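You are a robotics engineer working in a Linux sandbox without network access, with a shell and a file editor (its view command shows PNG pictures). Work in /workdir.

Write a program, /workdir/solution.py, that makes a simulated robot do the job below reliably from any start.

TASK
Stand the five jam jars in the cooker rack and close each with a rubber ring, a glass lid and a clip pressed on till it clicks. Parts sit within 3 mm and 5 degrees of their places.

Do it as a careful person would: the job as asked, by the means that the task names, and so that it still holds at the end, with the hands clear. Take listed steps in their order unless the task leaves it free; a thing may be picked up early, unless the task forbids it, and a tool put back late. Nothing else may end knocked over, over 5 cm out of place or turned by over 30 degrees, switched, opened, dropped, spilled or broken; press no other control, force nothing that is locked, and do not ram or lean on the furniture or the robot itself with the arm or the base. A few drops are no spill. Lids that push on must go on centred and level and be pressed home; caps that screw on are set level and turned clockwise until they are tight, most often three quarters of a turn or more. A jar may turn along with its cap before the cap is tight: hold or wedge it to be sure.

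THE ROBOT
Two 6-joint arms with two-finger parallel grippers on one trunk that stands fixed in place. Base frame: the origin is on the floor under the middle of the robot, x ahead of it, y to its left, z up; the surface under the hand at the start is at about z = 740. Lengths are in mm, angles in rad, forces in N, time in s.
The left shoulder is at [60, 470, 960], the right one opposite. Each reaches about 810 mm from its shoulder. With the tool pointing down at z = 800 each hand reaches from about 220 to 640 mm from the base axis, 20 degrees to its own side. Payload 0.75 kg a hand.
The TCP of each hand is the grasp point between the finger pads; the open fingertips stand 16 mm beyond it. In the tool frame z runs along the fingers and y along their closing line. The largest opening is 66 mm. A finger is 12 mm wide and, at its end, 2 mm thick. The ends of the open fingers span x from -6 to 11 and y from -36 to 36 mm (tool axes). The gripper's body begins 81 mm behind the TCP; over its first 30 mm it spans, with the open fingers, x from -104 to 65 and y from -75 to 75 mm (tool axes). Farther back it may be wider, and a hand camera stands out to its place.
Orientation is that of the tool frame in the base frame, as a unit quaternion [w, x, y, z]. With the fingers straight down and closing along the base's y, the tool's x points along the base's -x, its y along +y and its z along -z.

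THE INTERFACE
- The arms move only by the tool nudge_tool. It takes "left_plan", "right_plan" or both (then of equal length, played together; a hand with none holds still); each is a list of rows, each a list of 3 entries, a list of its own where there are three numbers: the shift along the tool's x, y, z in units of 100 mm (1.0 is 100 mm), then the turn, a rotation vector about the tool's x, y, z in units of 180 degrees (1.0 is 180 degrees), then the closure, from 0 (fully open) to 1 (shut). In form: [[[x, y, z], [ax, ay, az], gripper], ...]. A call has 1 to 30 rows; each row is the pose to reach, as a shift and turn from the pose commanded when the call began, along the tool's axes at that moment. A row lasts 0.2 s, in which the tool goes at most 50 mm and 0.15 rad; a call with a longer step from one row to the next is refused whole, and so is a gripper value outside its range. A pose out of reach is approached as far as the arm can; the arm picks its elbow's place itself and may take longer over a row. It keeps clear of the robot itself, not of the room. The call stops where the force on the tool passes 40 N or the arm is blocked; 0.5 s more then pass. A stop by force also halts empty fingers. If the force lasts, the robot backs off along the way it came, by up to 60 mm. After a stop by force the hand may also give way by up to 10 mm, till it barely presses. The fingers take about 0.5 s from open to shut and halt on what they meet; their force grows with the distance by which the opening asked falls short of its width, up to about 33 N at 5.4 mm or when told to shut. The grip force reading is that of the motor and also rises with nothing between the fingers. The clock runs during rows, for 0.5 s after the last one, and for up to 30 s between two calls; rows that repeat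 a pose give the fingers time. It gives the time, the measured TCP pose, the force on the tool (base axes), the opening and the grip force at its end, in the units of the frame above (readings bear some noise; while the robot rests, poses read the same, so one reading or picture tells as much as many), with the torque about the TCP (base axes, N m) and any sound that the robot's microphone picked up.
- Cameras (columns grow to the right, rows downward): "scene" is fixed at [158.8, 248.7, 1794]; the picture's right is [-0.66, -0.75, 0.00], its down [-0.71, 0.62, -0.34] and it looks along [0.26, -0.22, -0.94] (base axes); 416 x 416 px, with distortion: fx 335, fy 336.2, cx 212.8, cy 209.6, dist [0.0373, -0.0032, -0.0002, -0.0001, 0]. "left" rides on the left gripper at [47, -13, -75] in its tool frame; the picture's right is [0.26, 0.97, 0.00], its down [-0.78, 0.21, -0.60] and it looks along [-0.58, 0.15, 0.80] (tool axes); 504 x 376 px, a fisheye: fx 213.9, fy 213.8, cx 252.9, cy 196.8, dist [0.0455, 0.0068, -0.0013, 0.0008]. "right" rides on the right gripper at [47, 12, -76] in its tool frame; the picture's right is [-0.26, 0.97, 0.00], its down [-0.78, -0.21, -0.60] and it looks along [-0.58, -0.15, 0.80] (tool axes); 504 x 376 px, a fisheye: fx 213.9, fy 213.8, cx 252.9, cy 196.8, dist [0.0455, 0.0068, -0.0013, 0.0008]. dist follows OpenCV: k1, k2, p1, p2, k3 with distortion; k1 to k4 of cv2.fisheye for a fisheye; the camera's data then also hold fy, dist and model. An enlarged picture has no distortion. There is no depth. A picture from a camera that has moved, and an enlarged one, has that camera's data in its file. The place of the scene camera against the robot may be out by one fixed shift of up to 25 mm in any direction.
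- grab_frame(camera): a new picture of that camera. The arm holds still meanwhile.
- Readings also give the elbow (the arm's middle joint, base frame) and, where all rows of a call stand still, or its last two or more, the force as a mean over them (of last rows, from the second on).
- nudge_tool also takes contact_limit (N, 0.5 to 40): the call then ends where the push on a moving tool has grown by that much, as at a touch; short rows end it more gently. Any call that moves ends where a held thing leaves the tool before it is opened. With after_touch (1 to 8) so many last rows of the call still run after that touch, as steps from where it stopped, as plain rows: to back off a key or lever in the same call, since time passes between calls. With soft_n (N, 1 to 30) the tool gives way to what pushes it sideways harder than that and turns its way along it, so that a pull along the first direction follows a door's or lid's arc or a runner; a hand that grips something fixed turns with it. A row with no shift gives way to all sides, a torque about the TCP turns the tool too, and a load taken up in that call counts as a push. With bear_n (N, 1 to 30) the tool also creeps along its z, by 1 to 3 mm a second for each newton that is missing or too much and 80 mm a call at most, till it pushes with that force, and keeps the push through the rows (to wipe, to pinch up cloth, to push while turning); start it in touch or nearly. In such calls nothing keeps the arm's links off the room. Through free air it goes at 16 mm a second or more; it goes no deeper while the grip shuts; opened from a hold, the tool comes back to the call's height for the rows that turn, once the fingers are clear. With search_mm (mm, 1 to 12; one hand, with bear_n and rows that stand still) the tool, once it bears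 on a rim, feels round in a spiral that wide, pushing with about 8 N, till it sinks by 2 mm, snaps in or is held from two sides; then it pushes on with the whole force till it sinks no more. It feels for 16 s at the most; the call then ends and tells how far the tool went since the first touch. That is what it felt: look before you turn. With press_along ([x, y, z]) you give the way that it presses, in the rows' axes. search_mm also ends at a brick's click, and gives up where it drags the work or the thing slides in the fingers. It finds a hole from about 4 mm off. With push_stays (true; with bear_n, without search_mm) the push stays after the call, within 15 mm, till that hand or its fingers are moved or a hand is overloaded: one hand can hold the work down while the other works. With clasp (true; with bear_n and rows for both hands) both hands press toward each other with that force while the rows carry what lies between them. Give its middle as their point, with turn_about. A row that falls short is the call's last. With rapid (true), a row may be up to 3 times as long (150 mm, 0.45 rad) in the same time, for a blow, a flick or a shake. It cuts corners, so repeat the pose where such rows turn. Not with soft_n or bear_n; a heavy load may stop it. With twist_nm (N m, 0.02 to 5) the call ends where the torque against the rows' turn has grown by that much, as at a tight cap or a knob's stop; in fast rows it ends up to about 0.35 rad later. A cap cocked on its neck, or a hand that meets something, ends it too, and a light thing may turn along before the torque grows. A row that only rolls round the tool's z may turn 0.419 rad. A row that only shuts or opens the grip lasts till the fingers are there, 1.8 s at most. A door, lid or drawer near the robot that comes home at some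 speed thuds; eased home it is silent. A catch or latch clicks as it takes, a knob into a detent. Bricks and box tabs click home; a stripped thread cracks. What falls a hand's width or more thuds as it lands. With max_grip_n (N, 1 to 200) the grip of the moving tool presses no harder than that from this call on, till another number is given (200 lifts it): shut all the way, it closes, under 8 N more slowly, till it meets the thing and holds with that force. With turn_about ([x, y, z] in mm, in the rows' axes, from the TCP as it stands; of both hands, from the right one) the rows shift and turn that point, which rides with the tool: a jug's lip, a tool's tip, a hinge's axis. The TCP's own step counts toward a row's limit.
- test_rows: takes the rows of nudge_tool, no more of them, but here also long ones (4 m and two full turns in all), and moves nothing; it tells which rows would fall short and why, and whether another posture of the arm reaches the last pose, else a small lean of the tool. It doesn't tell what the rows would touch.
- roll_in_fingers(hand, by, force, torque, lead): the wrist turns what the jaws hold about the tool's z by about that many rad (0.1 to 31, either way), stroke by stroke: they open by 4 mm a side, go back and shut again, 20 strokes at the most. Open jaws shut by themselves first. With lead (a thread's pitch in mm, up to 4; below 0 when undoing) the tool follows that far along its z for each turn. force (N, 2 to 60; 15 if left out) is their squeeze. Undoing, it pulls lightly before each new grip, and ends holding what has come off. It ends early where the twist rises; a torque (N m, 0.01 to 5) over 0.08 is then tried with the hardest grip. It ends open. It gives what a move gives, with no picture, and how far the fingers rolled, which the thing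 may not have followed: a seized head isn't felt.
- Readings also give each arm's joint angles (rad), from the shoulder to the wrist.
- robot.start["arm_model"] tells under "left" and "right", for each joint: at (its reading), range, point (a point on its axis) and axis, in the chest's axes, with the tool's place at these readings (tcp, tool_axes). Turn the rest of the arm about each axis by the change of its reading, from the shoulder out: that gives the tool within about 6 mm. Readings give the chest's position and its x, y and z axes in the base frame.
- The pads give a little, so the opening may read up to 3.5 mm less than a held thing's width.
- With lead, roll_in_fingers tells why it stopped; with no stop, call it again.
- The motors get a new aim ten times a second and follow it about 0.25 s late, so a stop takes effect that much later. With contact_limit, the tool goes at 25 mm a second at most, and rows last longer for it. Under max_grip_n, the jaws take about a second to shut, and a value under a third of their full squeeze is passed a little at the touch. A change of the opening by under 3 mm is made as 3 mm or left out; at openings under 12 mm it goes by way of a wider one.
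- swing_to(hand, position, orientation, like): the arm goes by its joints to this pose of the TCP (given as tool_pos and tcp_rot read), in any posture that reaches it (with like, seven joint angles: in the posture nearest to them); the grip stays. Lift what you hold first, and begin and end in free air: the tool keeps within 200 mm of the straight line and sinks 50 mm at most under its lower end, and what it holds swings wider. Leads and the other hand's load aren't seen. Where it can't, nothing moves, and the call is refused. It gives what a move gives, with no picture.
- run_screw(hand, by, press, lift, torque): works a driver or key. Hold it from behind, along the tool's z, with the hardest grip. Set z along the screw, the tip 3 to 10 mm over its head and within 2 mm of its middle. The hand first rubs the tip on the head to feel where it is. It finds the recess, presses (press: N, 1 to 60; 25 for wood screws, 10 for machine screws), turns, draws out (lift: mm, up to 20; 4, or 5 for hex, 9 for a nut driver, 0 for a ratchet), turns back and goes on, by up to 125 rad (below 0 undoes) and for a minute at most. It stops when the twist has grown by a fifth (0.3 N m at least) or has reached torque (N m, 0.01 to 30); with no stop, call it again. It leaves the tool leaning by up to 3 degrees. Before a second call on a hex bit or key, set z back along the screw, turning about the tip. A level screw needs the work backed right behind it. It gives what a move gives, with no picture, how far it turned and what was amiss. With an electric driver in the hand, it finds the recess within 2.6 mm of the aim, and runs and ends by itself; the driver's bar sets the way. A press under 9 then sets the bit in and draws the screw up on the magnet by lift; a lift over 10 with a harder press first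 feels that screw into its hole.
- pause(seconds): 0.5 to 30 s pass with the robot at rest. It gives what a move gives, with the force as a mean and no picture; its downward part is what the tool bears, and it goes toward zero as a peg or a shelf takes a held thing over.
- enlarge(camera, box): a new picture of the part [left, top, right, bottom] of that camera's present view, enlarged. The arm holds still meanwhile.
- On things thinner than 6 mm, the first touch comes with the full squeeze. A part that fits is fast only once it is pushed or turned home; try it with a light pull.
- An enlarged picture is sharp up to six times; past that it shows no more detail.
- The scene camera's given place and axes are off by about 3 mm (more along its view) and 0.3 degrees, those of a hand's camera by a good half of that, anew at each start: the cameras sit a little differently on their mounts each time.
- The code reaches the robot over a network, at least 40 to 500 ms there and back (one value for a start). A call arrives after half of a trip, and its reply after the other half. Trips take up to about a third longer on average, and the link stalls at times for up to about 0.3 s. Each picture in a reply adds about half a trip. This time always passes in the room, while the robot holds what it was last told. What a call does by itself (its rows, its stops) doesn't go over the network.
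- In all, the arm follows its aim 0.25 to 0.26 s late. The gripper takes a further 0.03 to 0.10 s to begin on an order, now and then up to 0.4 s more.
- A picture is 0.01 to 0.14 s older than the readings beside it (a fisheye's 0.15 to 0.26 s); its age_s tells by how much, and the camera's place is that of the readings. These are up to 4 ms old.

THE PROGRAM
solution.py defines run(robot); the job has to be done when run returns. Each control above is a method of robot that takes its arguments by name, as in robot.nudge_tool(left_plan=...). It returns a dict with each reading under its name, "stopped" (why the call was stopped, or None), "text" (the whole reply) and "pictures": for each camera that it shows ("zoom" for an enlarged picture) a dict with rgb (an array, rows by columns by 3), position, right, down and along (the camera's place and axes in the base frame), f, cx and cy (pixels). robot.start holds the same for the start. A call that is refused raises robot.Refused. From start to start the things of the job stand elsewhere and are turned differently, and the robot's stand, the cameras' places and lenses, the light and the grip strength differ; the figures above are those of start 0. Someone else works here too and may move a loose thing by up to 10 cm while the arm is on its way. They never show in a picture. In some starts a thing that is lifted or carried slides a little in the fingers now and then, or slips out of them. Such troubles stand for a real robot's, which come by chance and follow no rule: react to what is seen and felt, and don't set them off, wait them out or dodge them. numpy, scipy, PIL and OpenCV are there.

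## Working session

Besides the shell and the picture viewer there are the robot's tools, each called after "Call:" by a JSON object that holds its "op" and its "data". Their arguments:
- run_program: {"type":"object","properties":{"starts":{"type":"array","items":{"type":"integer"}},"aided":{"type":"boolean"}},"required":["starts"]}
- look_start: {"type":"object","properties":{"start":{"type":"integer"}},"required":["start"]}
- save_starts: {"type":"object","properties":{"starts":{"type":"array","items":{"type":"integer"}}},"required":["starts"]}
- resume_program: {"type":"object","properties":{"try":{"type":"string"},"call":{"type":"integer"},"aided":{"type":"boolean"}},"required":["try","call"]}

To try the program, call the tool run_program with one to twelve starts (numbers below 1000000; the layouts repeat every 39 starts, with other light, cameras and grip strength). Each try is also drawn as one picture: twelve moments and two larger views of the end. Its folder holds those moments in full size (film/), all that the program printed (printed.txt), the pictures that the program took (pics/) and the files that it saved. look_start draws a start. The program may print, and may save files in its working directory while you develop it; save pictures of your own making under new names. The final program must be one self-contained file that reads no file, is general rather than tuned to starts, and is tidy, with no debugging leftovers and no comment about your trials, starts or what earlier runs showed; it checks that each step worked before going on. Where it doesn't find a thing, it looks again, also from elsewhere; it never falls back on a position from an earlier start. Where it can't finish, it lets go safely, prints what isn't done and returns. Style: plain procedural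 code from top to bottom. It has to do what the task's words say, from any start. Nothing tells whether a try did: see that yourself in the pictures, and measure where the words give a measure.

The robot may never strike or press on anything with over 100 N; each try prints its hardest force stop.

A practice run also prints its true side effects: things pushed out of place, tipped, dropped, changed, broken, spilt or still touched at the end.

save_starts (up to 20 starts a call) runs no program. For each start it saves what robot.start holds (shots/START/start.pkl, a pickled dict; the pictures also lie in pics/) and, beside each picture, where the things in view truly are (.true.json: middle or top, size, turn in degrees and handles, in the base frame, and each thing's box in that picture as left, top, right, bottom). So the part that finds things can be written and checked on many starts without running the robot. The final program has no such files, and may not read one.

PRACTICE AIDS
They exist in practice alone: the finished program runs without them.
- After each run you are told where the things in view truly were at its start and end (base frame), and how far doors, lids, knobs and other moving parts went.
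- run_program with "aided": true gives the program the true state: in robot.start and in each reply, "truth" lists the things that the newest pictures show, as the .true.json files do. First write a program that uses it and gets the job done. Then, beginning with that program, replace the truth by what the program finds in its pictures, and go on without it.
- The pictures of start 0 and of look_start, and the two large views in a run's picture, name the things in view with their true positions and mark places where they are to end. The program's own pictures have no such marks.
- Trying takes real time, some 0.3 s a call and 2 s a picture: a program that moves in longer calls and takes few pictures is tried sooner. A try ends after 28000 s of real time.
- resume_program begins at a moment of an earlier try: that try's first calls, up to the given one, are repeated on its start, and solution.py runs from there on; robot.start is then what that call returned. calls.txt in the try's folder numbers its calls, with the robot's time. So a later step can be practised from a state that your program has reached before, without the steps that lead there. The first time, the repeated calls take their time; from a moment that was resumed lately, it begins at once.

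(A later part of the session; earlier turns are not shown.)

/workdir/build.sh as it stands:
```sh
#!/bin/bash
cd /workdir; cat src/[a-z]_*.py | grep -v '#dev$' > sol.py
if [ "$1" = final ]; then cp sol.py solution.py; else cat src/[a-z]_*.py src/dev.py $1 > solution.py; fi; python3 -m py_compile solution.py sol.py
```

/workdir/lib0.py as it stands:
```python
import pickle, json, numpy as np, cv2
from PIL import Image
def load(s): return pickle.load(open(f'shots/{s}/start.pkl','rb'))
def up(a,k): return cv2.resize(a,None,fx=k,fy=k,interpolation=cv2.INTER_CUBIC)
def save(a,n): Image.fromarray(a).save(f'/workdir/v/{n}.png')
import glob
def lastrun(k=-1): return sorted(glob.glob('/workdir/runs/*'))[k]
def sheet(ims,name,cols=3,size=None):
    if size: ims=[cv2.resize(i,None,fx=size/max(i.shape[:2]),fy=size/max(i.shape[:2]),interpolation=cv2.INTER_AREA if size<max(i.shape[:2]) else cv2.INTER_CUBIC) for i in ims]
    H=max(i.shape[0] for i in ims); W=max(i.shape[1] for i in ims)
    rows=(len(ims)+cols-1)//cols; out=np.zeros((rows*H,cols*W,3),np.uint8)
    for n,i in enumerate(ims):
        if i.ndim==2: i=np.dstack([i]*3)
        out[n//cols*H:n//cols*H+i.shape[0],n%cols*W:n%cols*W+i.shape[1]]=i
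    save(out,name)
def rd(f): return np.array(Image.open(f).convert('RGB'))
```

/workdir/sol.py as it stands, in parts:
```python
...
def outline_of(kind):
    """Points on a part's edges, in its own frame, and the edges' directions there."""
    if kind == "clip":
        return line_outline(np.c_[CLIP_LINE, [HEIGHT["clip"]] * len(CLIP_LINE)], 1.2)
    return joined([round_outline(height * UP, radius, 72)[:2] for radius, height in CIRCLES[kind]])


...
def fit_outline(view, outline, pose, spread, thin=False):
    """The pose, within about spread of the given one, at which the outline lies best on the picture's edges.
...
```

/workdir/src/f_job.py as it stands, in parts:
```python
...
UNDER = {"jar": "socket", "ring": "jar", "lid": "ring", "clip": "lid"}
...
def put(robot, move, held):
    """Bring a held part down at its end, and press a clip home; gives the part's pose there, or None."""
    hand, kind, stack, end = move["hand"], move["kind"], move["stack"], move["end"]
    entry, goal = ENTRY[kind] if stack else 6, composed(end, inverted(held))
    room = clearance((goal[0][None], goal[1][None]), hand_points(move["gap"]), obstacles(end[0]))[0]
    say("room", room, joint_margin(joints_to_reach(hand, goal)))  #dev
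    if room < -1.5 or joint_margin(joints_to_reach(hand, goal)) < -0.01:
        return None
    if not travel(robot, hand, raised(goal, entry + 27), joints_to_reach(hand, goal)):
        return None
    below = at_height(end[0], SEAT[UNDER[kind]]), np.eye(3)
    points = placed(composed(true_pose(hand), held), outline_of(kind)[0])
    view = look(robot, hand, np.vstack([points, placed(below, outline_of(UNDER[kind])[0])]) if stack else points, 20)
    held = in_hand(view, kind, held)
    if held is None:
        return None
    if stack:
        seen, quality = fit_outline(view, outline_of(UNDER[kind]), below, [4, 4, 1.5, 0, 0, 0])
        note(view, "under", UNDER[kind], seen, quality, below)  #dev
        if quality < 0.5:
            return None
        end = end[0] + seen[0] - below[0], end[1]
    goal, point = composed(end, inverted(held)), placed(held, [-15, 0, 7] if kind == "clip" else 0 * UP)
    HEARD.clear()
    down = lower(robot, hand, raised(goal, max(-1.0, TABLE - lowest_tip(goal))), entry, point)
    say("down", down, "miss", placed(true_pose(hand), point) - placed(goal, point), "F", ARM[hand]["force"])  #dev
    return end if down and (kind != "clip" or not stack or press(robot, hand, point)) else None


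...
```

```bash
cd /workdir && cat src/b_rack.py src/c_parts.py
```

```text
# ---------------------------------------------------------------- the rack as a landmark

PLATE = TABLE + 8.0
PLATE_RADIUS = 112.85
SOCKET_TOP = PLATE + 16.0
SOCKETS = np.array([76 * flat(np.pi / 2 + k * 2 * np.pi / 5) for k in range(5)])
HOLES = np.vstack([SOCKETS * 16 / 76, SOCKETS * 34 / 76, -SOCKETS * 34 / 76])
HANDLES = np.array([119 * flat(np.radians(angle)) for angle in (-6.5, -173.5)])
RACK = {}


def on_rack(points):
    return RACK["centre"] + np.asarray(points, float) @ rot_z(RACK["yaw"]).T


def match_holes(view, near, within, yaws):
    """Match the rack's holes near a point; gives their model points, where they seem to be, and the rack's yaw."""
    grid = plan_grid(near, within, 0.7)
    plan = cv2.GaussianBlur(np.nan_to_num(sample(view["rgb"].astype(np.float32).min(2), project(view, grid))), (0, 0), 1.5)
    around = np.min([np.roll(plan, np.round(8 * flat(a)[:2]).astype(int), (0, 1)) for a in np.arange(8) * np.pi / 4], 0)
    depth = np.clip(around - plan, 0, None)
    peaks = np.argwhere((depth == cv2.dilate(depth, np.ones((11, 11)))) & (depth > 12))
    peaks = peaks[np.argsort(-depth[tuple(peaks.T)])[:25]]
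    if len(peaks) < 7:
        return None
    spots = grid[tuple(peaks.T)]
    best = 0.0, None, None
    for yaw in yaws:
        for size in (0.9, 0.95, 1, 1.05, 1.1):
            pattern = size * HOLES @ rot_z(yaw).T
            tries = pattern[None, None] + (spots[:, None] - pattern[None, :5])[:, :, None]
            gaps = np.linalg.norm(tries.reshape(-1, 15, 1, 3) - spots, axis=3)
            scores = np.exp(-gaps.min(2) ** 2 / 18).sum(1)
            if scores.max() > best[0]:
                best = scores.max(), gaps[scores.argmax()], yaw
    found = best[1].min(1) < 6
    if found.sum() < 9:
        return None
    return HOLES[found], spots[best[1].argmin(1)[found]], best[2]


def locate_on_rack(view, spread, reaches):
    """Shift the view's camera till the plate's edge and holes fit; also gives how many points of each fit."""
    image = brightness(view)
    points, along, outward = joined([round_outline(RACK["centre"], PLATE_RADIUS, 120)]
                                    + [round_outline(hole, 2.8, 8, -1) for hole in on_rack(HOLES)])
    change, scale = np.zeros(6), np.r_[[spread] * 3, [spread / 200] * 3]
    for reach in reaches:
        pixels, normals = outline_pixels(shifted(view, change), points, along, outward)
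        edges, good = find_edges(image, pixels, normals, reach, 12)
        edges[120:], good[120:] = find_edges(image, pixels[120:], normals[120:], min(reach, 4), 12)

        def misses(change):
            return ((project(shifted(view, change), points) - edges) * normals).sum(1)

        change = least_squares(lambda c: np.r_[misses(c)[good], 0.3 * c / scale], change, loss="cauchy",
                               f_scale=max(0.3, reach / 8), x_scale=scale).x
    fits = good & (abs(misses(change)) < 0.7)
    return shifted(view, change), fits[:120].sum(), fits[120:].sum()


def locate_afresh(view):
    """The true place of a camera that sees the empty rack and may be centimetres off."""
    match = match_holes(view, RACK["centre"], 110, RACK["yaw"] + np.radians([-12, -8, -4, 0, 4, 8, 12]))
    if match is None:
        return None
    change = least_squares(lambda c: np.r_[(project(shifted(view, c), on_rack(match[0])) - project(view, match[1])).ravel(), c[:3] / 8, c[3:] / 0.06],
                           np.zeros(6), loss="soft_l1", x_scale=[1, 1, 1, .01, .01, .01]).x
    view, on_edge, on_holes = locate_on_rack(shifted(view, change), 30, (14, 7, 3, 2))
    return view if on_edge > 55 and on_holes > 70 else None


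def pose_looking_at(hand, point, azimuth, lean, distance, high=0.42, roll=0.0):
    """A tool pose whose camera has the point this far away, high above the picture's middle."""
    axes = aim(azimuth, lean) @ rot_z(roll)
    place, camera_axes = ARM[hand]["mount"]
    ray = axes @ camera_axes @ [0, -np.sin(high), np.cos(high)]
    return point - distance * ray - axes @ place, axes


def vantage(hand, point, distance, swivel=0.0, lean=0.15, high=0.42, roll=0.0):
    """The most upright pose in easy reach from which the hand's camera sees the point, or None."""
    azimuth = heading(point - shoulder(hand)) + swivel
    for lean in np.r_[np.arange(lean, 1.0, 0.09), np.arange(lean, -0.3, -0.09)]:
        pose = pose_looking_at(hand, point, azimuth, lean, distance, high, roll)
        if joint_margin(joints_to_reach(hand, pose)) > 0.05:
            return pose
    return None


def find_rack(robot):
    """Look over the table's middle till the rack's pattern of holes shows."""
    for hand, x, y in (("left", 480, 0), ("right", 480, 0), ("left", 480, 180), ("right", 480, -180), ("left", 360, 0), ("right", 600, 0)):
        spot = np.array([x, y, PLATE])
        swing(robot, hand, joints_to_reach(hand, vantage(hand, spot, 340, lean=0.3)))
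        match = match_holes(look(robot, hand, circle(spot, 190)), spot, 200, np.radians(np.arange(-126, -54, 4)))
        if match is not None:
            RACK.update(centre=(match[1] - match[0] @ rot_z(match[2]).T).mean(0), yaw=match[2])
            return hand
        park(robot, hand)
    return None


def measure_fingers(robot, hand):
    """See where the open fingertips truly are against the camera, and put the TCP there."""
    arm = ARM[hand]
    outlines = [line_outline(np.array([[9, s * 32.85, 16], [-1.35, s * 32.85, 16], [-10.9, s * 35.6, -10]]), 0.8) for s in (-1, 1)]
    view = look(robot, hand, placed(true_pose(hand), joined(outlines)[0]), 20)
    view = dict(seen_from(view, hand, LEVEL), fingers=0 * view["fingers"])
    (shift, _), found = fit_outline(view, joined(outlines), (-arm["faults"][6, :3], np.eye(3)), [3, 3, 4, 0, 0, 0])
    if found > 0.6:
        arm["mount"] = arm["mount"][0] - shift, arm["mount"][1]
        arm["located"] = [(q, (placed(seen, shift), seen[1])) for q, seen in arm["located"]]
        arm["faults"][6, :3] += shift
    return found > 0.6


def calibrate(robot, hand):
    """Look at the rack from many postures, and learn how the arm differs from its readings."""
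    arm = ARM[hand]
    for swivel, lean, distance, roll in ((0, 10, 300, 0), (0, 35, 270, 0), (35, 30, 300, 0), (60, 25, 290, 0), (20, 15, 260, 60),
                                         (0, 40, 350, 0), (-35, 30, 300, 0), (-60, 25, 290, 0), (-20, 15, 260, -60), (0, 25, 240, 0)):
        pose = vantage(hand, RACK["centre"], distance, np.radians(swivel), np.radians(lean), roll=np.radians(roll))
        if pose is None or pose[0][2] < TABLE + 125:
            continue
        swing(robot, hand, joints_to_reach(hand, pose))
        view = locate_afresh(look(robot, hand, circle(RACK["centre"], 115), 25 if arm["rough"] else 8))
        if view is not None:
            arm["located"].append((view["q"], tool_of(view, hand)))
            arm["views"].append(view)
            fit_faults(hand)
    return len(arm["located"]) >= 4


def find_handles(views):
    """Turn the rack's frame by fifths till its handles' posts stand out from what is on both sides of them."""
    fifths = np.arange(5) * 2 * np.pi / 5
    posts = np.array([(114 + 0.3 * z) * flat(heading(handle) + side) + z * UP for handle in HANDLES for side in (-0.1, 0.1) for z in range(8, 28, 3)])
    posts, score = on_rack(posts @ undone(rot_z(fifths))), 0
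    for view in views:
        side = 4.5 * np.cross(posts - view["place"], UP) / apart(posts, view["place"])[..., None]
        left, post, right = (sample(log_colours(view), project(view, posts + k * side)) for k in (-1, 0, 1))
        standing_out = np.linalg.norm(post - left, axis=2) + np.linalg.norm(post - right, axis=2) - 2 * np.linalg.norm(left - right, axis=2)
        score += np.clip(np.nan_to_num(standing_out), 0, 0.4).mean(1)
    RACK["yaw"] += fifths[score.argmax()]


# ---------------------------------------------------------------- the parts and how they look

HEIGHT = {"jar": 66.0, "ring": 2.0, "lid": 11.0, "clip": 14.0}
FLANGE = 60.0
CIRCLES = {"socket": [(27.0, 16), (28.2, 16)],
           "jar": [(22.2, 49), (28, 60), (17.4, 66), (19, 66), (20.4, 60), (28, 54.5)],
           "ring": [(28, 2), (21.2, 2)],
           "lid": [(27.9, 10), (21.4, 5), (26.8, 11), (27.9, 0)]}
TAB_LINE = np.array([[27.1, 7, 2], [34.5, 5.5, 2], [36, 4, 2], [36, -4, 2], [34.5, -5.5, 2], [27.1, -7, 2]])
# A clip lying on its edge: x runs from the shoulders toward the arch, y from leg to leg.
CLIP_HALF = np.array([[-26.3, 31.6], [-21.75, 27.8], [-18.3, 29.4], [0, 29.4], [0, 21.8], [12.5, 9.0]])
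CLIP_LINE = np.vstack([CLIP_HALF, CLIP_HALF[::-1] * [1, -1]])


def line_outline(corners, spacing):
    points, along = [], []
    for a, b in zip(corners[:-1], corners[1:]):
        length = np.linalg.norm(b - a)
        count = max(1, int(length / spacing))
        points += [a + (b - a) * (k + 1) / (count + 1) for k in range(count)]
        along += [(b - a) / length] * count
    return np.array(points), np.array(along)


def outline_of(kind):
    """Points on a part's edges, in its own frame, and the edges' directions there."""
    if kind == "clip":
        return line_outline(np.c_[CLIP_LINE, [HEIGHT["clip"]] * len(CLIP_LINE)], 1.2)
    return joined([round_outline(height * UP, radius, 72)[:2] for radius, height in CIRCLES[kind]])


def solid_outline(kind, eye):
    """As outline_of, but with a ring's tab, and with all the edges of a clip's strip that face an eye at this place."""
    points, along = outline_of(kind)
    if kind == "ring":
        return joined([(points[3:69], along[3:69]), (points[72:], along[72:]), line_outline(TAB_LINE, 1.0)])
    if kind != "clip":
        return points, along
    across, middle = np.cross(along, UP), points - 7 * UP
    edges = [line_outline(np.array([[x, y, 0], [x, y, 14]]), 2.0) for x, y in CLIP_LINE]
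    for side, level in ((-1, -1), (-1, 1), (1, -1), (1, 1)):
        shown = (side * ((eye - middle) * across).sum(1) > 0) | (level * (eye[2] - 7) > 0)
        edges.append(((middle + 0.4 * side * across + 7 * level * UP)[shown], along[shown]))
    return joined(edges)


def fit_outline(view, outline, pose, spread, thin=False):
    """The pose, within about spread of the given one, at which the outline lies best on the picture's edges.

    With thin, the outline is a thin bright line. Also gives the share of the outline that was found.
    """
    image, spread = log_colours(view), np.asarray(spread, float)
    image[view["fingers"] > 0] = np.nan
    in_sight = sample(view["fingers"], project(view, placed(pose, outline[0]))[None])[0] != 1
    points, along = (part[in_sight] for part in outline)
    if len(points) < 15:
        return pose, 0.0
    trials = np.random.default_rng(1).uniform(-1, 1, (2500, 6))
    trials[0] = 0
    total, rows = np.zeros(6), np.arange(len(points))[:, None]
    for scale in (1, 0.6, 0.35, 0.2, 0.1, 0.05, 0.025):
        pixels, normals = outline_pixels(view, placed(pose, points), along @ pose[1].T, 0 * along)
        slope = np.stack([((project(view, placed(moved(pose, 0.01 * move), points)) - pixels) * normals).sum(1) * 100
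                          for move in np.diag(spread * scale)], 1)
        shifts = slope @ trials.T
        reach = int(min(abs(shifts).max(), 150)) + 8
        values = sample(image, pixels[:, None] + normals[:, None] * np.arange(-reach, reach + 0.1, 0.5)[None, :, None])
        if thin:
            side = int(round(1.6 * view["f"] / np.linalg.norm(pose[0] - view["place"]) + 2))
            grey = values.mean(2)
            strength = np.clip(grey - np.maximum(np.roll(grey, side, 1), np.roll(grey, -side, 1)), 0, None)
        else:
            strength = np.linalg.norm(np.roll(values, 2, 1) - np.roll(values, -2, 1), axis=2) / 1.7
        strength = np.nan_to_num(strength / (strength + 0.08)).astype(np.float32)
        smooth = cv2.GaussianBlur(strength, (0, 0), sigmaX=max(0.7, shifts.std() / 4), sigmaY=1e-3)
        scores = smooth[rows, np.clip(np.round(2 * (shifts + reach)).astype(int), 0, 4 * reach)].mean(0)
        scores -= 0.004 * ((total + trials * scale) ** 2 * (spread > 0)).sum(1)
        best = trials[np.argsort(-scores)[:5]].mean(0) * scale
        pose, total = moved(pose, best * spread), total + best
    return pose, float((strength[:, 2 * reach - 1:2 * reach + 2].max(1) > 0.4).mean())


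def fit_part(view, kind, pose, spread):
    return fit_outline(view, solid_outline(kind, (view["place"] - pose[0]) @ pose[1]), pose, spread)


def edge_directions(plan):
    """For each cell, how clearly an edge runs there and which way, as a vector at twice its normal's angle."""
    gx, gy = (np.nan_to_num(cv2.Sobel(plan, cv2.CV_32F, k, 1 - k) / 8).reshape(plan.shape[:2] + (-1,)) for k in (0, 1))
    xx, yy, xy = (cv2.GaussianBlur(g.mean(2), (0, 0), 0.8) for g in (gx * gx, gy * gy, gx * gy))
    return np.stack([xx - yy, 2 * xy]) / (xx + yy + 0.035 ** 2)


def outline_match(directions, points, along, grain):
    """How well the edges agree with the outline, for each place of its origin."""
    middle = int(44 / grain)
    kernels = np.zeros((2, 2 * middle + 1, 2 * middle + 1), np.float32)
    cells = tuple(np.round(points[:, :2].T / grain).astype(int) + middle)
    np.add.at(kernels[0], cells, along[:, 1] ** 2 - along[:, 0] ** 2)
    np.add.at(kernels[1], cells, -2 * along[:, 0] * along[:, 1])
    return sum(cv2.filter2D(d, -1, k, borderType=cv2.BORDER_CONSTANT) for d, k in zip(directions, kernels)) / len(points)


def tints(view, points):
    """Redness, greenness against blue, and brightness at these points, as logarithms."""
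    r, g, b = np.nan_to_num(sample(log_colours(view), project(view, points)[None])[0]).T
    return r - g, g - b, (r + g + b) / 3


def has_colour(view, kind, pose):
    """Whether jam is red, rubber orange and a lid pale green where this part would be."""
    if kind == "jar":
        red, green, _ = tints(view, placed(pose, np.vstack([circle(49 * UP, r) for r in (10, 15, 20)])))
        return np.mean((red > 0.3) & (green < 0.15)) > 0.3
    if kind == "ring":
        red, green, _ = tints(view, placed(pose, circle(2 * UP, 24.6)))
        return np.mean((red > 0.35) & (green > 0.18)) > 0.6
    if kind == "lid":
        red, green, light = tints(view, placed(pose, np.vstack([circle(10 * UP, r) for r in (8, 16, 23)])))
        around = tints(view, placed(pose, circle(5 * UP, 37)))[2]
        if pose[0][2] > PLATE + 30:
            return np.mean(red < 0.1) > 0.5
        return np.mean((red < 0) & (green > 0.01)) > 0.5 and np.median(light) > np.percentile(around, 30) + 0.3
    return True


def tab_turned(view, pose):
    """A ring's pose, turned so that its x axis points along the tab, or None if no tab shows."""
    outward = circle(0 * UP, 1, 180)
    ring, *beyond = sample(log_colours(view), project(view, placed(pose, [2 * UP + r * outward for r in (25, 30.5, 32, 33.5)])))
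    unlike = np.mean(beyond, 0) - ring
    alike = np.nan_to_num(np.clip(1 - np.linalg.norm(unlike - 0.5 * unlike.mean(1, keepdims=True), axis=1) / 0.25, 0, 1))
    left, tab, right = (np.mean([np.roll(alike, k + side) for k in range(-3, 4)], 0) for side in (-11, 0, 11))
    fit = tab - np.maximum(left, right)
    pose, quality = fit_outline(view, line_outline(TAB_LINE, 0.6), (pose[0], pose[1] @ rot_z(heading(outward[fit.argmax()]))), [0, 0, 0, 0, 0, 0.08])
    return pose if quality > 0.5 and fit.max() > 0.2 else None


def spot(view, kind, near, within, most=4):
    """Parts of a kind that rest at about near's height within this distance: (quality, pose), the best first."""
    grain, found = 1.3, []
    grid = plan_grid(near, within + 36, grain)
    pixel_size = np.linalg.norm(near - view["place"]) / view["f"]
    points, along = outline_of(kind)
    if kind == "clip":
        grey = log_colours(view, 0.6).mean(2)
        ridges = cv2.morphologyEx(grey, cv2.MORPH_TOPHAT, np.ones((int(1.2 / pixel_size) * 2 + 3,) * 2))
        plan = sample(cv2.GaussianBlur(ridges, (0, 0), 0.7 / pixel_size), project(view, grid + HEIGHT[kind] * UP))
        directions, yaws = edge_directions(plan), np.radians(np.arange(0, 360, 6))
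        scores = np.array([outline_match(directions, points @ rot_z(yaw).T, along @ rot_z(yaw).T, grain) for yaw in yaws])
    else:
        image, yaws = log_colours(view, max(0.8, 0.5 / pixel_size)), [0.0]
        scores = np.mean([outline_match(edge_directions(sample(image, project(view, grid + points[k, 2] * UP))),
                                        points[k:k + 72], along[k:k + 72], grain) for k in (0, 72)], 0)[None]
    best = scores.max(0) * (np.linalg.norm(grid - near, axis=2) < within)
    peaks = np.argwhere((best == cv2.dilate(best, np.ones((13, 13)))) & (best > 0.22))
    for cell in map(tuple, peaks[np.argsort(-best[tuple(peaks.T)])][:3 * most]):
        pose = grid[cell], rot_z(yaws[scores[(slice(None),) + cell].argmax()])
        if len(found) < most and has_colour(view, kind, pose) and all(apart(pose[0], other[0]) > 30 for _, other in found):
            pose, quality = fit_outline(view, (points, along), pose, [2.5, 2.5, 0, 0, 0, 0.09 * (kind == "clip")], kind == "clip")
            if quality > 0.5:
                found.append((quality, pose))
    return sorted(found, key=lambda entry: -entry[0])


def locate(view, kind, near):
    """The pose of a part that lies about here, or None; it counts as level unless a tilt fits clearly better."""
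    pose = next((pose for _, pose in spot(view, kind, near[0], 22, 1)), (near[0], rot_z(heading(near[1][:, 0]))))
    pose, quality = fit_outline(view, outline_of(kind), pose, [2, 2, 2, 0, 0, 0.03 * (kind == "clip")], kind == "clip")
    if kind in ("ring", "lid"):
        tilted, better = fit_outline(view, outline_of(kind), pose, [4, 4, 4, 0.2, 0.2, 0])
        if better > quality + 0.1:
            pose, quality = tilted, better
    note(view, "sight", kind, pose, quality, (near[0], near[1] if kind == "clip" else np.eye(3)))  #dev
    if quality < 0.55 or not has_colour(view, kind, pose):
        return None
    if kind == "ring":
        return tab_turned(view, pose)
    return pose if kind == "clip" else (pose[0], pose[1] @ rot_z(heading(near[1][:, 0])))
```

```bash
cd /workdir && cat src/d_world.py src/e_plan.py; cat show.py
```

```text
# ---------------------------------------------------------------- what lies where

KINDS = ("jar", "ring", "lid", "clip")
SEAT = {"socket": PLATE, "jar": PLATE, "ring": PLATE + FLANGE, "lid": PLATE + FLANGE + 2, "clip": PLATE + FLANGE + 13.4}
STACK_TOP = (SOCKET_TOP, PLATE + 66, PLATE + 66, PLATE + 73, PLATE + 87)
RING_STAND = TABLE + 20.0
OVERHEAD = 895.0
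CELL = 5.0
CELLS = plan_grid(np.array([550.0, 100.0, TABLE]), 800, CELL)
MAP = {"bare": np.zeros(CELLS.shape[:2], bool), "height": np.zeros(CELLS.shape[:2]), "room": np.zeros(CELLS.shape[:2])}
PARTS = []
STACKS = []


def cell_of(points):
    return tuple(np.moveaxis(np.clip(np.round((points - CELLS[0, 0])[..., :2] / CELL).astype(int), 0, len(CELLS) - 1), -1, 0))


def map_large_things():
    """Give a height to what hides much of the table: the rings' board is low, the card behind the rack rises steeply."""
    solid = cv2.morphologyEx(np.uint8(~MAP["bare"]), cv2.MORPH_OPEN, cv2.getStructuringElement(cv2.MORPH_ELLIPSE, (15, 15)))
    labels, board = cv2.connectedComponents(solid)[1], np.zeros(solid.shape, bool)
    for place in (part["pose"][0] for part in PARTS if part["pose"][0][2] > TABLE + 10):
        board |= (solid > 0) & (labels == labels[cell_of(place)]) & (apart(CELLS, place) < 120)
    ahead = CELLS - RACK["centre"]
    card = (solid > 0) & ~board & (ahead[..., 0] > 125) & (abs(ahead[..., 1]) < 380)
    rise = np.minimum(3 * CELL * cv2.distanceTransform(solid, cv2.DIST_L2, 5), 260)
    MAP["height"] = np.maximum(cv2.dilate(card * (TABLE + rise), np.ones((5, 5))), board * (TABLE + 10))
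    MAP["room"] = CELL * cv2.distanceTransform(1 - solid, cv2.DIST_L2, 5)


def middle_of(part):
    return placed(part["pose"], [-7.0 * (part["kind"] == "clip"), 0, 0])


def forget(part):
    PARTS[:] = [other for other in PARTS if other is not part]


def parts_at(stack):
    return [part for part in PARTS if apart(part["pose"][0], stack["place"]) < 35]


def obstacles(without=None):
    """Upright cylinders round the rack and the parts, as rows of x, y, radius and top, without those at a given place."""
    rows = [(*RACK["centre"][:2], PLATE_RADIUS, PLATE)] + [(*place[:2], 15, PLATE + 35) for place in on_rack(HANDLES)]
    rows += [(*stack["place"][:2], 30, STACK_TOP[stack["done"]]) for stack in STACKS]
    rows += [(*middle_of(part)[:2], 36 if part["kind"] == "clip" else 28, part["pose"][0][2] + HEIGHT[part["kind"]]) for part in PARTS]
    return np.array([row for row in np.array(rows) if without is None or row[2] > 40 or apart(row, without) > 15])


def hand_points(gap):
    """Points on the fingers and on the gripper's body, in the tool frame."""
    rail = [(x, y, -81) for x in (-25, 25) for y in np.linspace(-75, 75, 7)]
    camera = [(x, y, z) for x, z in ((45, -75), (65, -75), (65, -111), (55, -150)) for y in (-38, -13, 13, 38)]
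    block = [(x, y, z) for x, z in ((-55, -81), (-80, -81), (-104, -81), (-104, -111), (-55, -150)) for y in (-30, 0, 30)]
    return np.vstack([finger_points(gap), rail, camera, block])


def clearance(poses, points, cylinders):
    """For each of many tool poses, the least distance of the tool's points from the things on the table."""
    world = poses[0][:, None] + points @ undone(poses[1])
    ground = np.maximum(MAP["height"][cell_of(world)], TABLE - 0.5)
    least = world[..., 2] - ground + 25 * ((ground < RING_STAND) & (world[..., 2] > ground))
    for cylinder in cylinders[apart(cylinders[:, None], poses[0]).min(1) < 290]:
        least = np.minimum(least, np.maximum(apart(world, cylinder) - cylinder[2], world[..., 2] - cylinder[3]))
    return least.min(1)


def overhead(hand, pose):
    """The pose lifted over all that stands on the table, and drawn in a little where the arm is stretched."""
    rise = np.maximum(OVERHEAD - pose[0][..., 2:], 0)
    outward = (pose[0] - HAND * pose[1][..., 2] - shoulder(hand)) * [1, 1, 0]
    reach = np.linalg.norm(outward, axis=-1, keepdims=True)
    return pose[0] + rise * (UP - np.clip((reach - 540) / 300, 0, 0.15) * outward / reach), pose[1]


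def travel(robot, hand, goal, like=None):
    """Rise, swing over everything and come down to a pose; False if the move was stopped."""
    arm = ARM[hand]
    if true_pose(hand)[0][2] < OVERHEAD - 15 and not follow(robot, hand, [overhead(hand, true_pose(hand))], 20):
        return False
    end = joints_to_reach(hand, overhead(hand, goal), joints_to_reach(hand, goal) if like is None else like)
    points = np.vstack([hand_points(66), arm["load"]])
    for rise in np.arange(0, 0.65, 0.1):
        middle = (arm["q"] + end) / 2 + rise * np.array([0, -1, 0.5, 0, 0, 0])
        path = np.vstack([np.linspace(arm["q"], middle, 12), np.linspace(middle, end, 12)])
        room = clearance(tool_at(hand, path.T, arm["faults"]), points, obstacles())
        if room.min() > min(40, room[0] - 3, room[-1] - 3):
            break
    if (rise > 0 and not swing(robot, hand, middle)) or not swing(robot, hand, end):
        return False
    return goal[0][2] > OVERHEAD or follow(robot, hand, [goal], 20)


def park(robot, hand):
    if not ARM[hand]["parked"]:
        pose = np.array([260.0, -560.0 * SIDE[hand], 1010.0]), aim(-0.3 * SIDE[hand], 0.1)
        ARM[hand]["parked"] = travel(robot, hand, pose) if STACKS else swing(robot, hand, joints_to_reach(hand, pose))


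def make_way_for(robot, hand):
    park(robot, "left" if hand == "right" else "right")


def look_over(robot, centre, distance=330, swivel=0.0, radius=145):
    """A picture of a patch of the table from high above, or None where neither hand gets one."""
    for hand in sorted(SIDE, key=lambda hand: apart(centre, shoulder(hand))):
        pose = vantage(hand, centre, distance, swivel, lean=0.15 if centre[0] < 700 else 0.5, high=0.5)
        if pose is not None and pose[0][2] > OVERHEAD - 15:
            make_way_for(robot, hand)
            if travel(robot, hand, pose):
                return look(robot, hand, circle(centre + 10 * UP, radius))
    return None


def note_parts(view, centre):
    """Add the loose parts that a picture shows; of two sightings at one place the better one counts."""
    for kind, height in (("jar", TABLE), ("lid", TABLE), ("clip", TABLE), ("ring", RING_STAND), ("ring", TABLE)):
        for quality, pose in spot(view, kind, at_height(centre, height), 170, 6):
            if kind == "ring":
                pose = tab_turned(view, pose) or pose
            part = dict(kind=kind, pose=pose, quality=quality)
            rivals = [other for other in PARTS if apart(middle_of(other), middle_of(part)) < 45]
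            if (quality > (0.7 if kind == "clip" else 0.6) and apart(pose[0], RACK["centre"]) > PLATE_RADIUS + 15
                    and all(quality > other["quality"] for other in rivals)):
                for rival in rivals:
                    forget(rival)
                PARTS.append(part)


def missing(kind):
    """How many parts of a kind are neither in the rack nor seen."""
    return sum(stack["done"] <= KINDS.index(kind) for stack in STACKS) - sum(part["kind"] == kind for part in PARTS)


def patches(shift=0.0):
    """Middles of overlapping patches that cover the table, in an order that keeps the way short."""
    return [np.array([x + shift, y + shift, TABLE]) for k, y in enumerate(range(630, -451, -180)) for x in (330, 520, 710)[::1 - k % 2 * 2]]


def survey(robot, centres, swivel=0.0, wanted=None):
    """Look over these patches, or only till no part of the wanted kinds is missing."""
    for centre in centres:
        if wanted and all(missing(kind) <= 0 for kind in wanted):
            break
        view = look_over(robot, centre, swivel=swivel)
        if view is not None:
            MAP["bare"] |= is_table(sample(log_colours(view, 1.5), project(view, CELLS))) & (apart(CELLS, centre) < 260)
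            note_parts(view, centre)
            if wanted:
                drop_false_parts()


def drop_false_parts():
    """Forget what lies on the card, and the weakest sightings where there are too many."""
    PARTS[:] = sorted((part for part in PARTS if MAP["height"][cell_of(part["pose"][0])] < TABLE + 20), key=lambda part: part["quality"])
    for part in PARTS[:]:
        if missing(part["kind"]) < 0:
            forget(part)


def follow_rack(view):
    """Shift the rack and its stacks to where a picture from above shows its holes, if that is elsewhere."""
    match = match_holes(view, RACK["centre"], 150, RACK["yaw"] + np.radians(np.arange(-36, 36, 4)))
    if match is None:
        return
    holes, seen = match[0] - match[0].mean(0), match[1] - match[1].mean(0)
    yaw = np.arctan2(np.cross(holes, seen)[:, 2].sum(), (holes * seen).sum())
    centre = (match[1] - match[0] @ rot_z(yaw).T).mean(0)
    say("rack seen", centre - RACK["centre"], np.degrees(wrap(yaw - RACK["yaw"])))  #dev
    if apart(centre, RACK["centre"]) + 76 * abs(wrap(yaw - RACK["yaw"])) > 3:
        for stack in STACKS:
            stack.update(place=centre + rot_z(yaw - RACK["yaw"]) @ (stack["place"] - RACK["centre"]), tab=stack["tab"] + yaw - RACK["yaw"])
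        RACK.update(centre=centre, yaw=yaw)


# ---------------------------------------------------------------- choosing a hand, a hold and a way

YAWS = np.radians(np.arange(0, 360, 15))
SUMS = (np.arange(24)[:, None] + np.arange(24)) % 24
LEANS = ((8, 0.3), (20, 0.0), (32, 0.2), (43, 0.6), (53, 1.5))
TIP_HEIGHT = {"jar": 48.0, "lid": 2.0, "clip": 7.0}
FINGERTIP = np.array([[-1.35, 0, 16], [9, 0, 16]])
HOVER = 45.0
RELAY_COST = 3.0
ASTRIDE = np.array([7.0, 0, 0]), rot_y(-np.pi / 2)


def tips_at(point, axes):
    """The tool pose with these axes whose fingertips stand on both sides of a point and reach down to its height."""
    place = point - axes @ [3.85 - 4.1 * np.clip(axes[2, 0] / 0.48, -1, 1), 0, 16]
    return place + (point[2] - placed((place, axes), FINGERTIP)[:, 2].min()) * UP, axes


def by_the_tab(lean, depth):
    """A hold on the edges of a ring's tab, with the fingers just clear of the ring and reaching this far below it."""
    axes = aim(np.pi, np.radians(lean))
    out = 29.5 + max(0, 7 * np.tan(np.radians(20 - lean)))
    return np.array([out, 0, (33 - out) * np.tan(np.radians(lean)) - depth]) - axes @ FINGERTIP[0], axes


def holds_of(kind):
    """Ways to hold a part, as (tool pose in its frame, opening beforehand, cost).

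    A ring stays round only when held by its tab.
    A lying clip is taken across its legs to be stood on a jar, and pinched by its wall to be moved on the table.
    """
    if kind == "ring":
        return [(by_the_tab(lean, 4), 26, cost) for lean, cost in LEANS] + [(by_the_tab(3, -0.4), 26, 4.0)]
    if kind != "clip":
        return [(tips_at(TIP_HEIGHT[kind] * UP, aim(0.0, np.radians(lean))), 66, cost) for lean, cost in LEANS]
    axes = aim(0.0, np.radians(-40))
    holds = [((np.array([-6.0, 0, 6]) - axes @ FINGERTIP.mean(0), axes), 66, 0.0)]
    for a, b in ((CLIP_LINE[k], CLIP_LINE[k + 1]) for k in (2, 4, 5, 6, 8)):
        for azimuth in heading(b - a) + np.array([0, np.pi]):
            holds += [(tips_at(at_height((a + b) / 2, TIP_HEIGHT[kind]), aim(azimuth, np.radians(lean))), 18, cost + 0.3) for lean, cost in LEANS[1:]]
    return holds


def reach_cost(hand, poses):
    """How awkward it is for the arm to come down to each pose; infinite where it cannot."""
    q = joints_to_reach(hand, poses, rounds=2)
    margin = joint_margin(q) - 0.03
    for higher in (raised(poses, HOVER), overhead(hand, poses)):
        there = joints_to_reach(hand, higher, q, rounds=2)
        margin = np.where((joint_margin(there) > 0) & (abs(there - q)[[3, 5]].max(0) < 0.9), margin, -1)
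    return np.where(margin > 0, 3 * np.exp(-margin / 0.08) + 0.3 * q[3] ** 2 + 0.03 * q[5] ** 2, np.inf)


def strain(kind, frames, cylinders, count=None):
    """Costs by hand, hold and frame of having the tool at a part that lies in each of these frames."""
    costs = []
    for hold, gap, cost in holds_of(kind)[:count]:
        poses = composed(frames, hold)
        room = clearance(poses, hand_points(gap), cylinders) - 2
        if gap < 66:
            room = np.minimum(room, clearance(raised(poses, HOVER), finger_points(66), cylinders))
        costs.append([np.where(room > 0, cost + 4 * np.exp(-room / 5), np.inf) + reach_cost(hand, poses) for hand in SIDE])
    return np.swapaxes(costs, 0, 1)


def turned_round(pose, frame=LEVEL):
    """A frame at each yaw about a pose's upright."""
    return composed(composed(pose, (0 * UP, rot_z(YAWS))), frame)


def seat_of(kind, stack):
    """The frames, by yaw, that a part may have on a stack."""
    return turned_round((at_height(stack["place"], SEAT[kind]), np.eye(3)), ASTRIDE if kind == "clip" else LEVEL)


def tab_cost(angle):
    """The cost of a clip whose legs stand square to this angle from a ring's tab."""
    gap = np.degrees(np.arcsin(abs(np.cos(angle))))
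    return np.where(gap < 32, np.inf, 0.5 * (gap < 48))


def seat_costs(kind, stack):
    """Costs by hand, hold, the hold's turn about the part, and yaw of putting a part on a stack."""
    if kind == "clip":
        costs = np.full((2, len(holds_of(kind)), 24), np.inf)
        costs[:, :1] = strain(kind, seat_of(kind, stack), obstacles(stack["place"]), 1)
        return costs[..., SUMS] + tab_cost(YAWS - stack["tab"])
    costs = strain(kind, seat_of(kind, stack), obstacles(stack["place"]))[..., SUMS]
    if kind == "ring":
        for_clip = strain("clip", seat_of("clip", stack), obstacles(stack["place"]), 1)[:, 0, SUMS] + tab_cost(YAWS)[:, None]
        for_clip = np.minimum(for_clip.min(1), 8).sum(0)
        costs += for_clip - for_clip.min()
    return costs


def turn_costs(kind):
    """The cost of each turn of a hold about the part: glass can be taken from any side, a ring or a clip cannot."""
    return np.where((YAWS == 0) | (kind in ("jar", "lid")), 0, np.inf)


def free_spots():
    """Places on the bare table near the robot, well clear of everything."""
    spots, cylinders = CELLS[::4, ::4][MAP["room"][::4, ::4] > 44], obstacles()
    spots = spots[((apart(spots[:, None], cylinders) - cylinders[:, 2]).min(1) > 46) & (spots[:, 0] < 520) & (abs(spots[:, 1]) < 420)]
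    chosen = []
    for place in sorted(spots, key=lambda place: abs(place[1]) + 0.5 * abs(place[0] - 330)):
        if all(apart(place, other) > 25 + len(chosen) for other in chosen):
            chosen.append(place)
    return chosen


def cheapest(kind, parts, picks, ends, tries=0):
    """The cheapest move of one of the parts to one of the ends, each given as (costs, frames, stack); varied after many tries."""
    totals = np.array(picks)[:, None] + np.array([costs.min(-1) for costs, _, _ in ends]) + turn_costs(kind)
    totals += np.random.default_rng(tries).uniform(0, max(0, tries - 3), (len(parts), 1) + totals.shape[2:4] + (1,))
    p, e, h, f, o = np.unravel_index(totals.argmin(), totals.shape)
    costs, frames, stack = ends[e]
    hold, gap, _ = holds_of(kind)[f]
    y = costs[h, f, o].argmin()
    return dict(cost=totals.min(), part=parts[p], kind=kind, hand=list(SIDE)[h], gap=gap, stack=stack,
                hold=composed((0 * UP, rot_z(YAWS[o])), hold), end=(frames[0][y], frames[1][y]))


def plan_move(parts, stack, directly=True):
    """The next move that brings one of the parts to a stack: directly, or to a place from where that goes well.

    Such a place is a free spot on the table or, for a ring, another open jar.
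    """
    kind = parts[0]["kind"]
    picks = [strain(kind, turned_round(part["pose"]), obstacles(part["pose"][0])) for part in parts]
    seat = seat_costs(kind, stack)
    ends = [(seat if directly else seat + np.inf, seat_of(kind, stack), stack)]
    if seat.min() < np.inf and cheapest(kind, parts, picks, ends)["cost"] > RELAY_COST + 1:
        onward = (seat.min(-1) + turn_costs(kind))[..., None]
        jars = [other for other in STACKS if other["done"] == 1 and other is not stack and not parts_at(other)]
        for place, other in [(at_height(jar["place"], SEAT[kind]), jar) for jar in jars] if kind == "ring" else [(p, None) for p in free_spots()]:
            frames = turned_round((place, np.eye(3)))
            costs = strain(kind, frames, obstacles(place))[..., SUMS]
            worth = np.minimum((costs + onward).min((0, 1, 2)), seat.min() + 10)
            ends.append((costs + worth + RELAY_COST, frames, other))
    move = cheapest(kind, parts, picks, ends, stack["tries"])
    return move if move["cost"] < np.inf else None


def in_the_racks_lee(part):
    """Whether a part will be much harder to take once the rack is full."""
    rack = obstacles()[:3 + len(STACKS)]
    full = np.vstack([rack, [(*stack["place"][:2], 30, STACK_TOP[-1]) for stack in STACKS]])
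    now, later = ((strain(part["kind"], turned_round(part["pose"]), cylinders) + turn_costs(part["kind"])).min() for cylinders in (rack, full))
    return later > now + RELAY_COST
import pickle,sys
from sol import *
from lib0 import *
run=lastrun() if sys.argv[1]=='-' else 'runs/'+sys.argv[1]
V=pickle.load(open(run+'/views.pkl','rb')); ims=[]
sel=[v for c in sys.argv[4:] for v in V if (int(c.split(':')[0])<=v['call']<=int(c.split(':')[-1]))]
for v in sel:
    im=v['rgb'].copy()
    for kind,pose in v.get('fits',[]):
        for p in project(v,placed(pose,solid_outline(kind,(v["place"]-pose[0])@pose[1])[0][::3])): cv2.circle(im,tuple(np.int32(np.clip(p,-9,999).round())),1,(0,0,255),-1)
    cv2.putText(im,f"{v['call']} {v['tag']}",(5,22),0,.7,(255,255,0),2); ims.append(im)
sheet(ims,'a',int(sys.argv[2]),int(sys.argv[3]))
```

```bash
cd /workdir && python3 - <<'E'
import re
p='src/f_job.py'; s=open(p).read()
s=s.replace('fit_outline(view, outline_of(UNDER[kind]), below, [4, 4, 1.5, 0, 0, 0])','fit_outline(view, outline_of(UNDER[kind]), below, [4, 4, 1.5 * (kind != "jar"), 0, 0, 0])')
open(p,'w').write(s)
E
./build.sh exp/full.py; cat exp/full.py; cat lib0.py | head -40
```

```text
main=job
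import pickle, json, numpy as np, cv2
from PIL import Image
def load(s): return pickle.load(open(f'shots/{s}/start.pkl','rb'))
def up(a,k): return cv2.resize(a,None,fx=k,fy=k,interpolation=cv2.INTER_CUBIC)
def save(a,n): Image.fromarray(a).save(f'/workdir/v/{n}.png')
import glob
def lastrun(k=-1): return sorted(glob.glob('/workdir/runs/*'))[k]
def sheet(ims,name,cols=3,size=None):
    if size: ims=[cv2.resize(i,None,fx=size/max(i.shape[:2]),fy=size/max(i.shape[:2]),interpolation=cv2.INTER_AREA if size<max(i.shape[:2]) else cv2.INTER_CUBIC) for i in ims]
    H=max(i.shape[0] for i in ims); W=max(i.shape[1] for i in ims)
    rows=(len(ims)+cols-1)//cols; out=np.zeros((rows*H,cols*W,3),np.uint8)
    for n,i in enumerate(ims):
        if i.ndim==2: i=np.dstack([i]*3)
        out[n//cols*H:n//cols*H+i.shape[0],n%cols*W:n%cols*W+i.shape[1]]=i
    save(out,name)
def rd(f): return np.array(Image.open(f).convert('RGB'))
```

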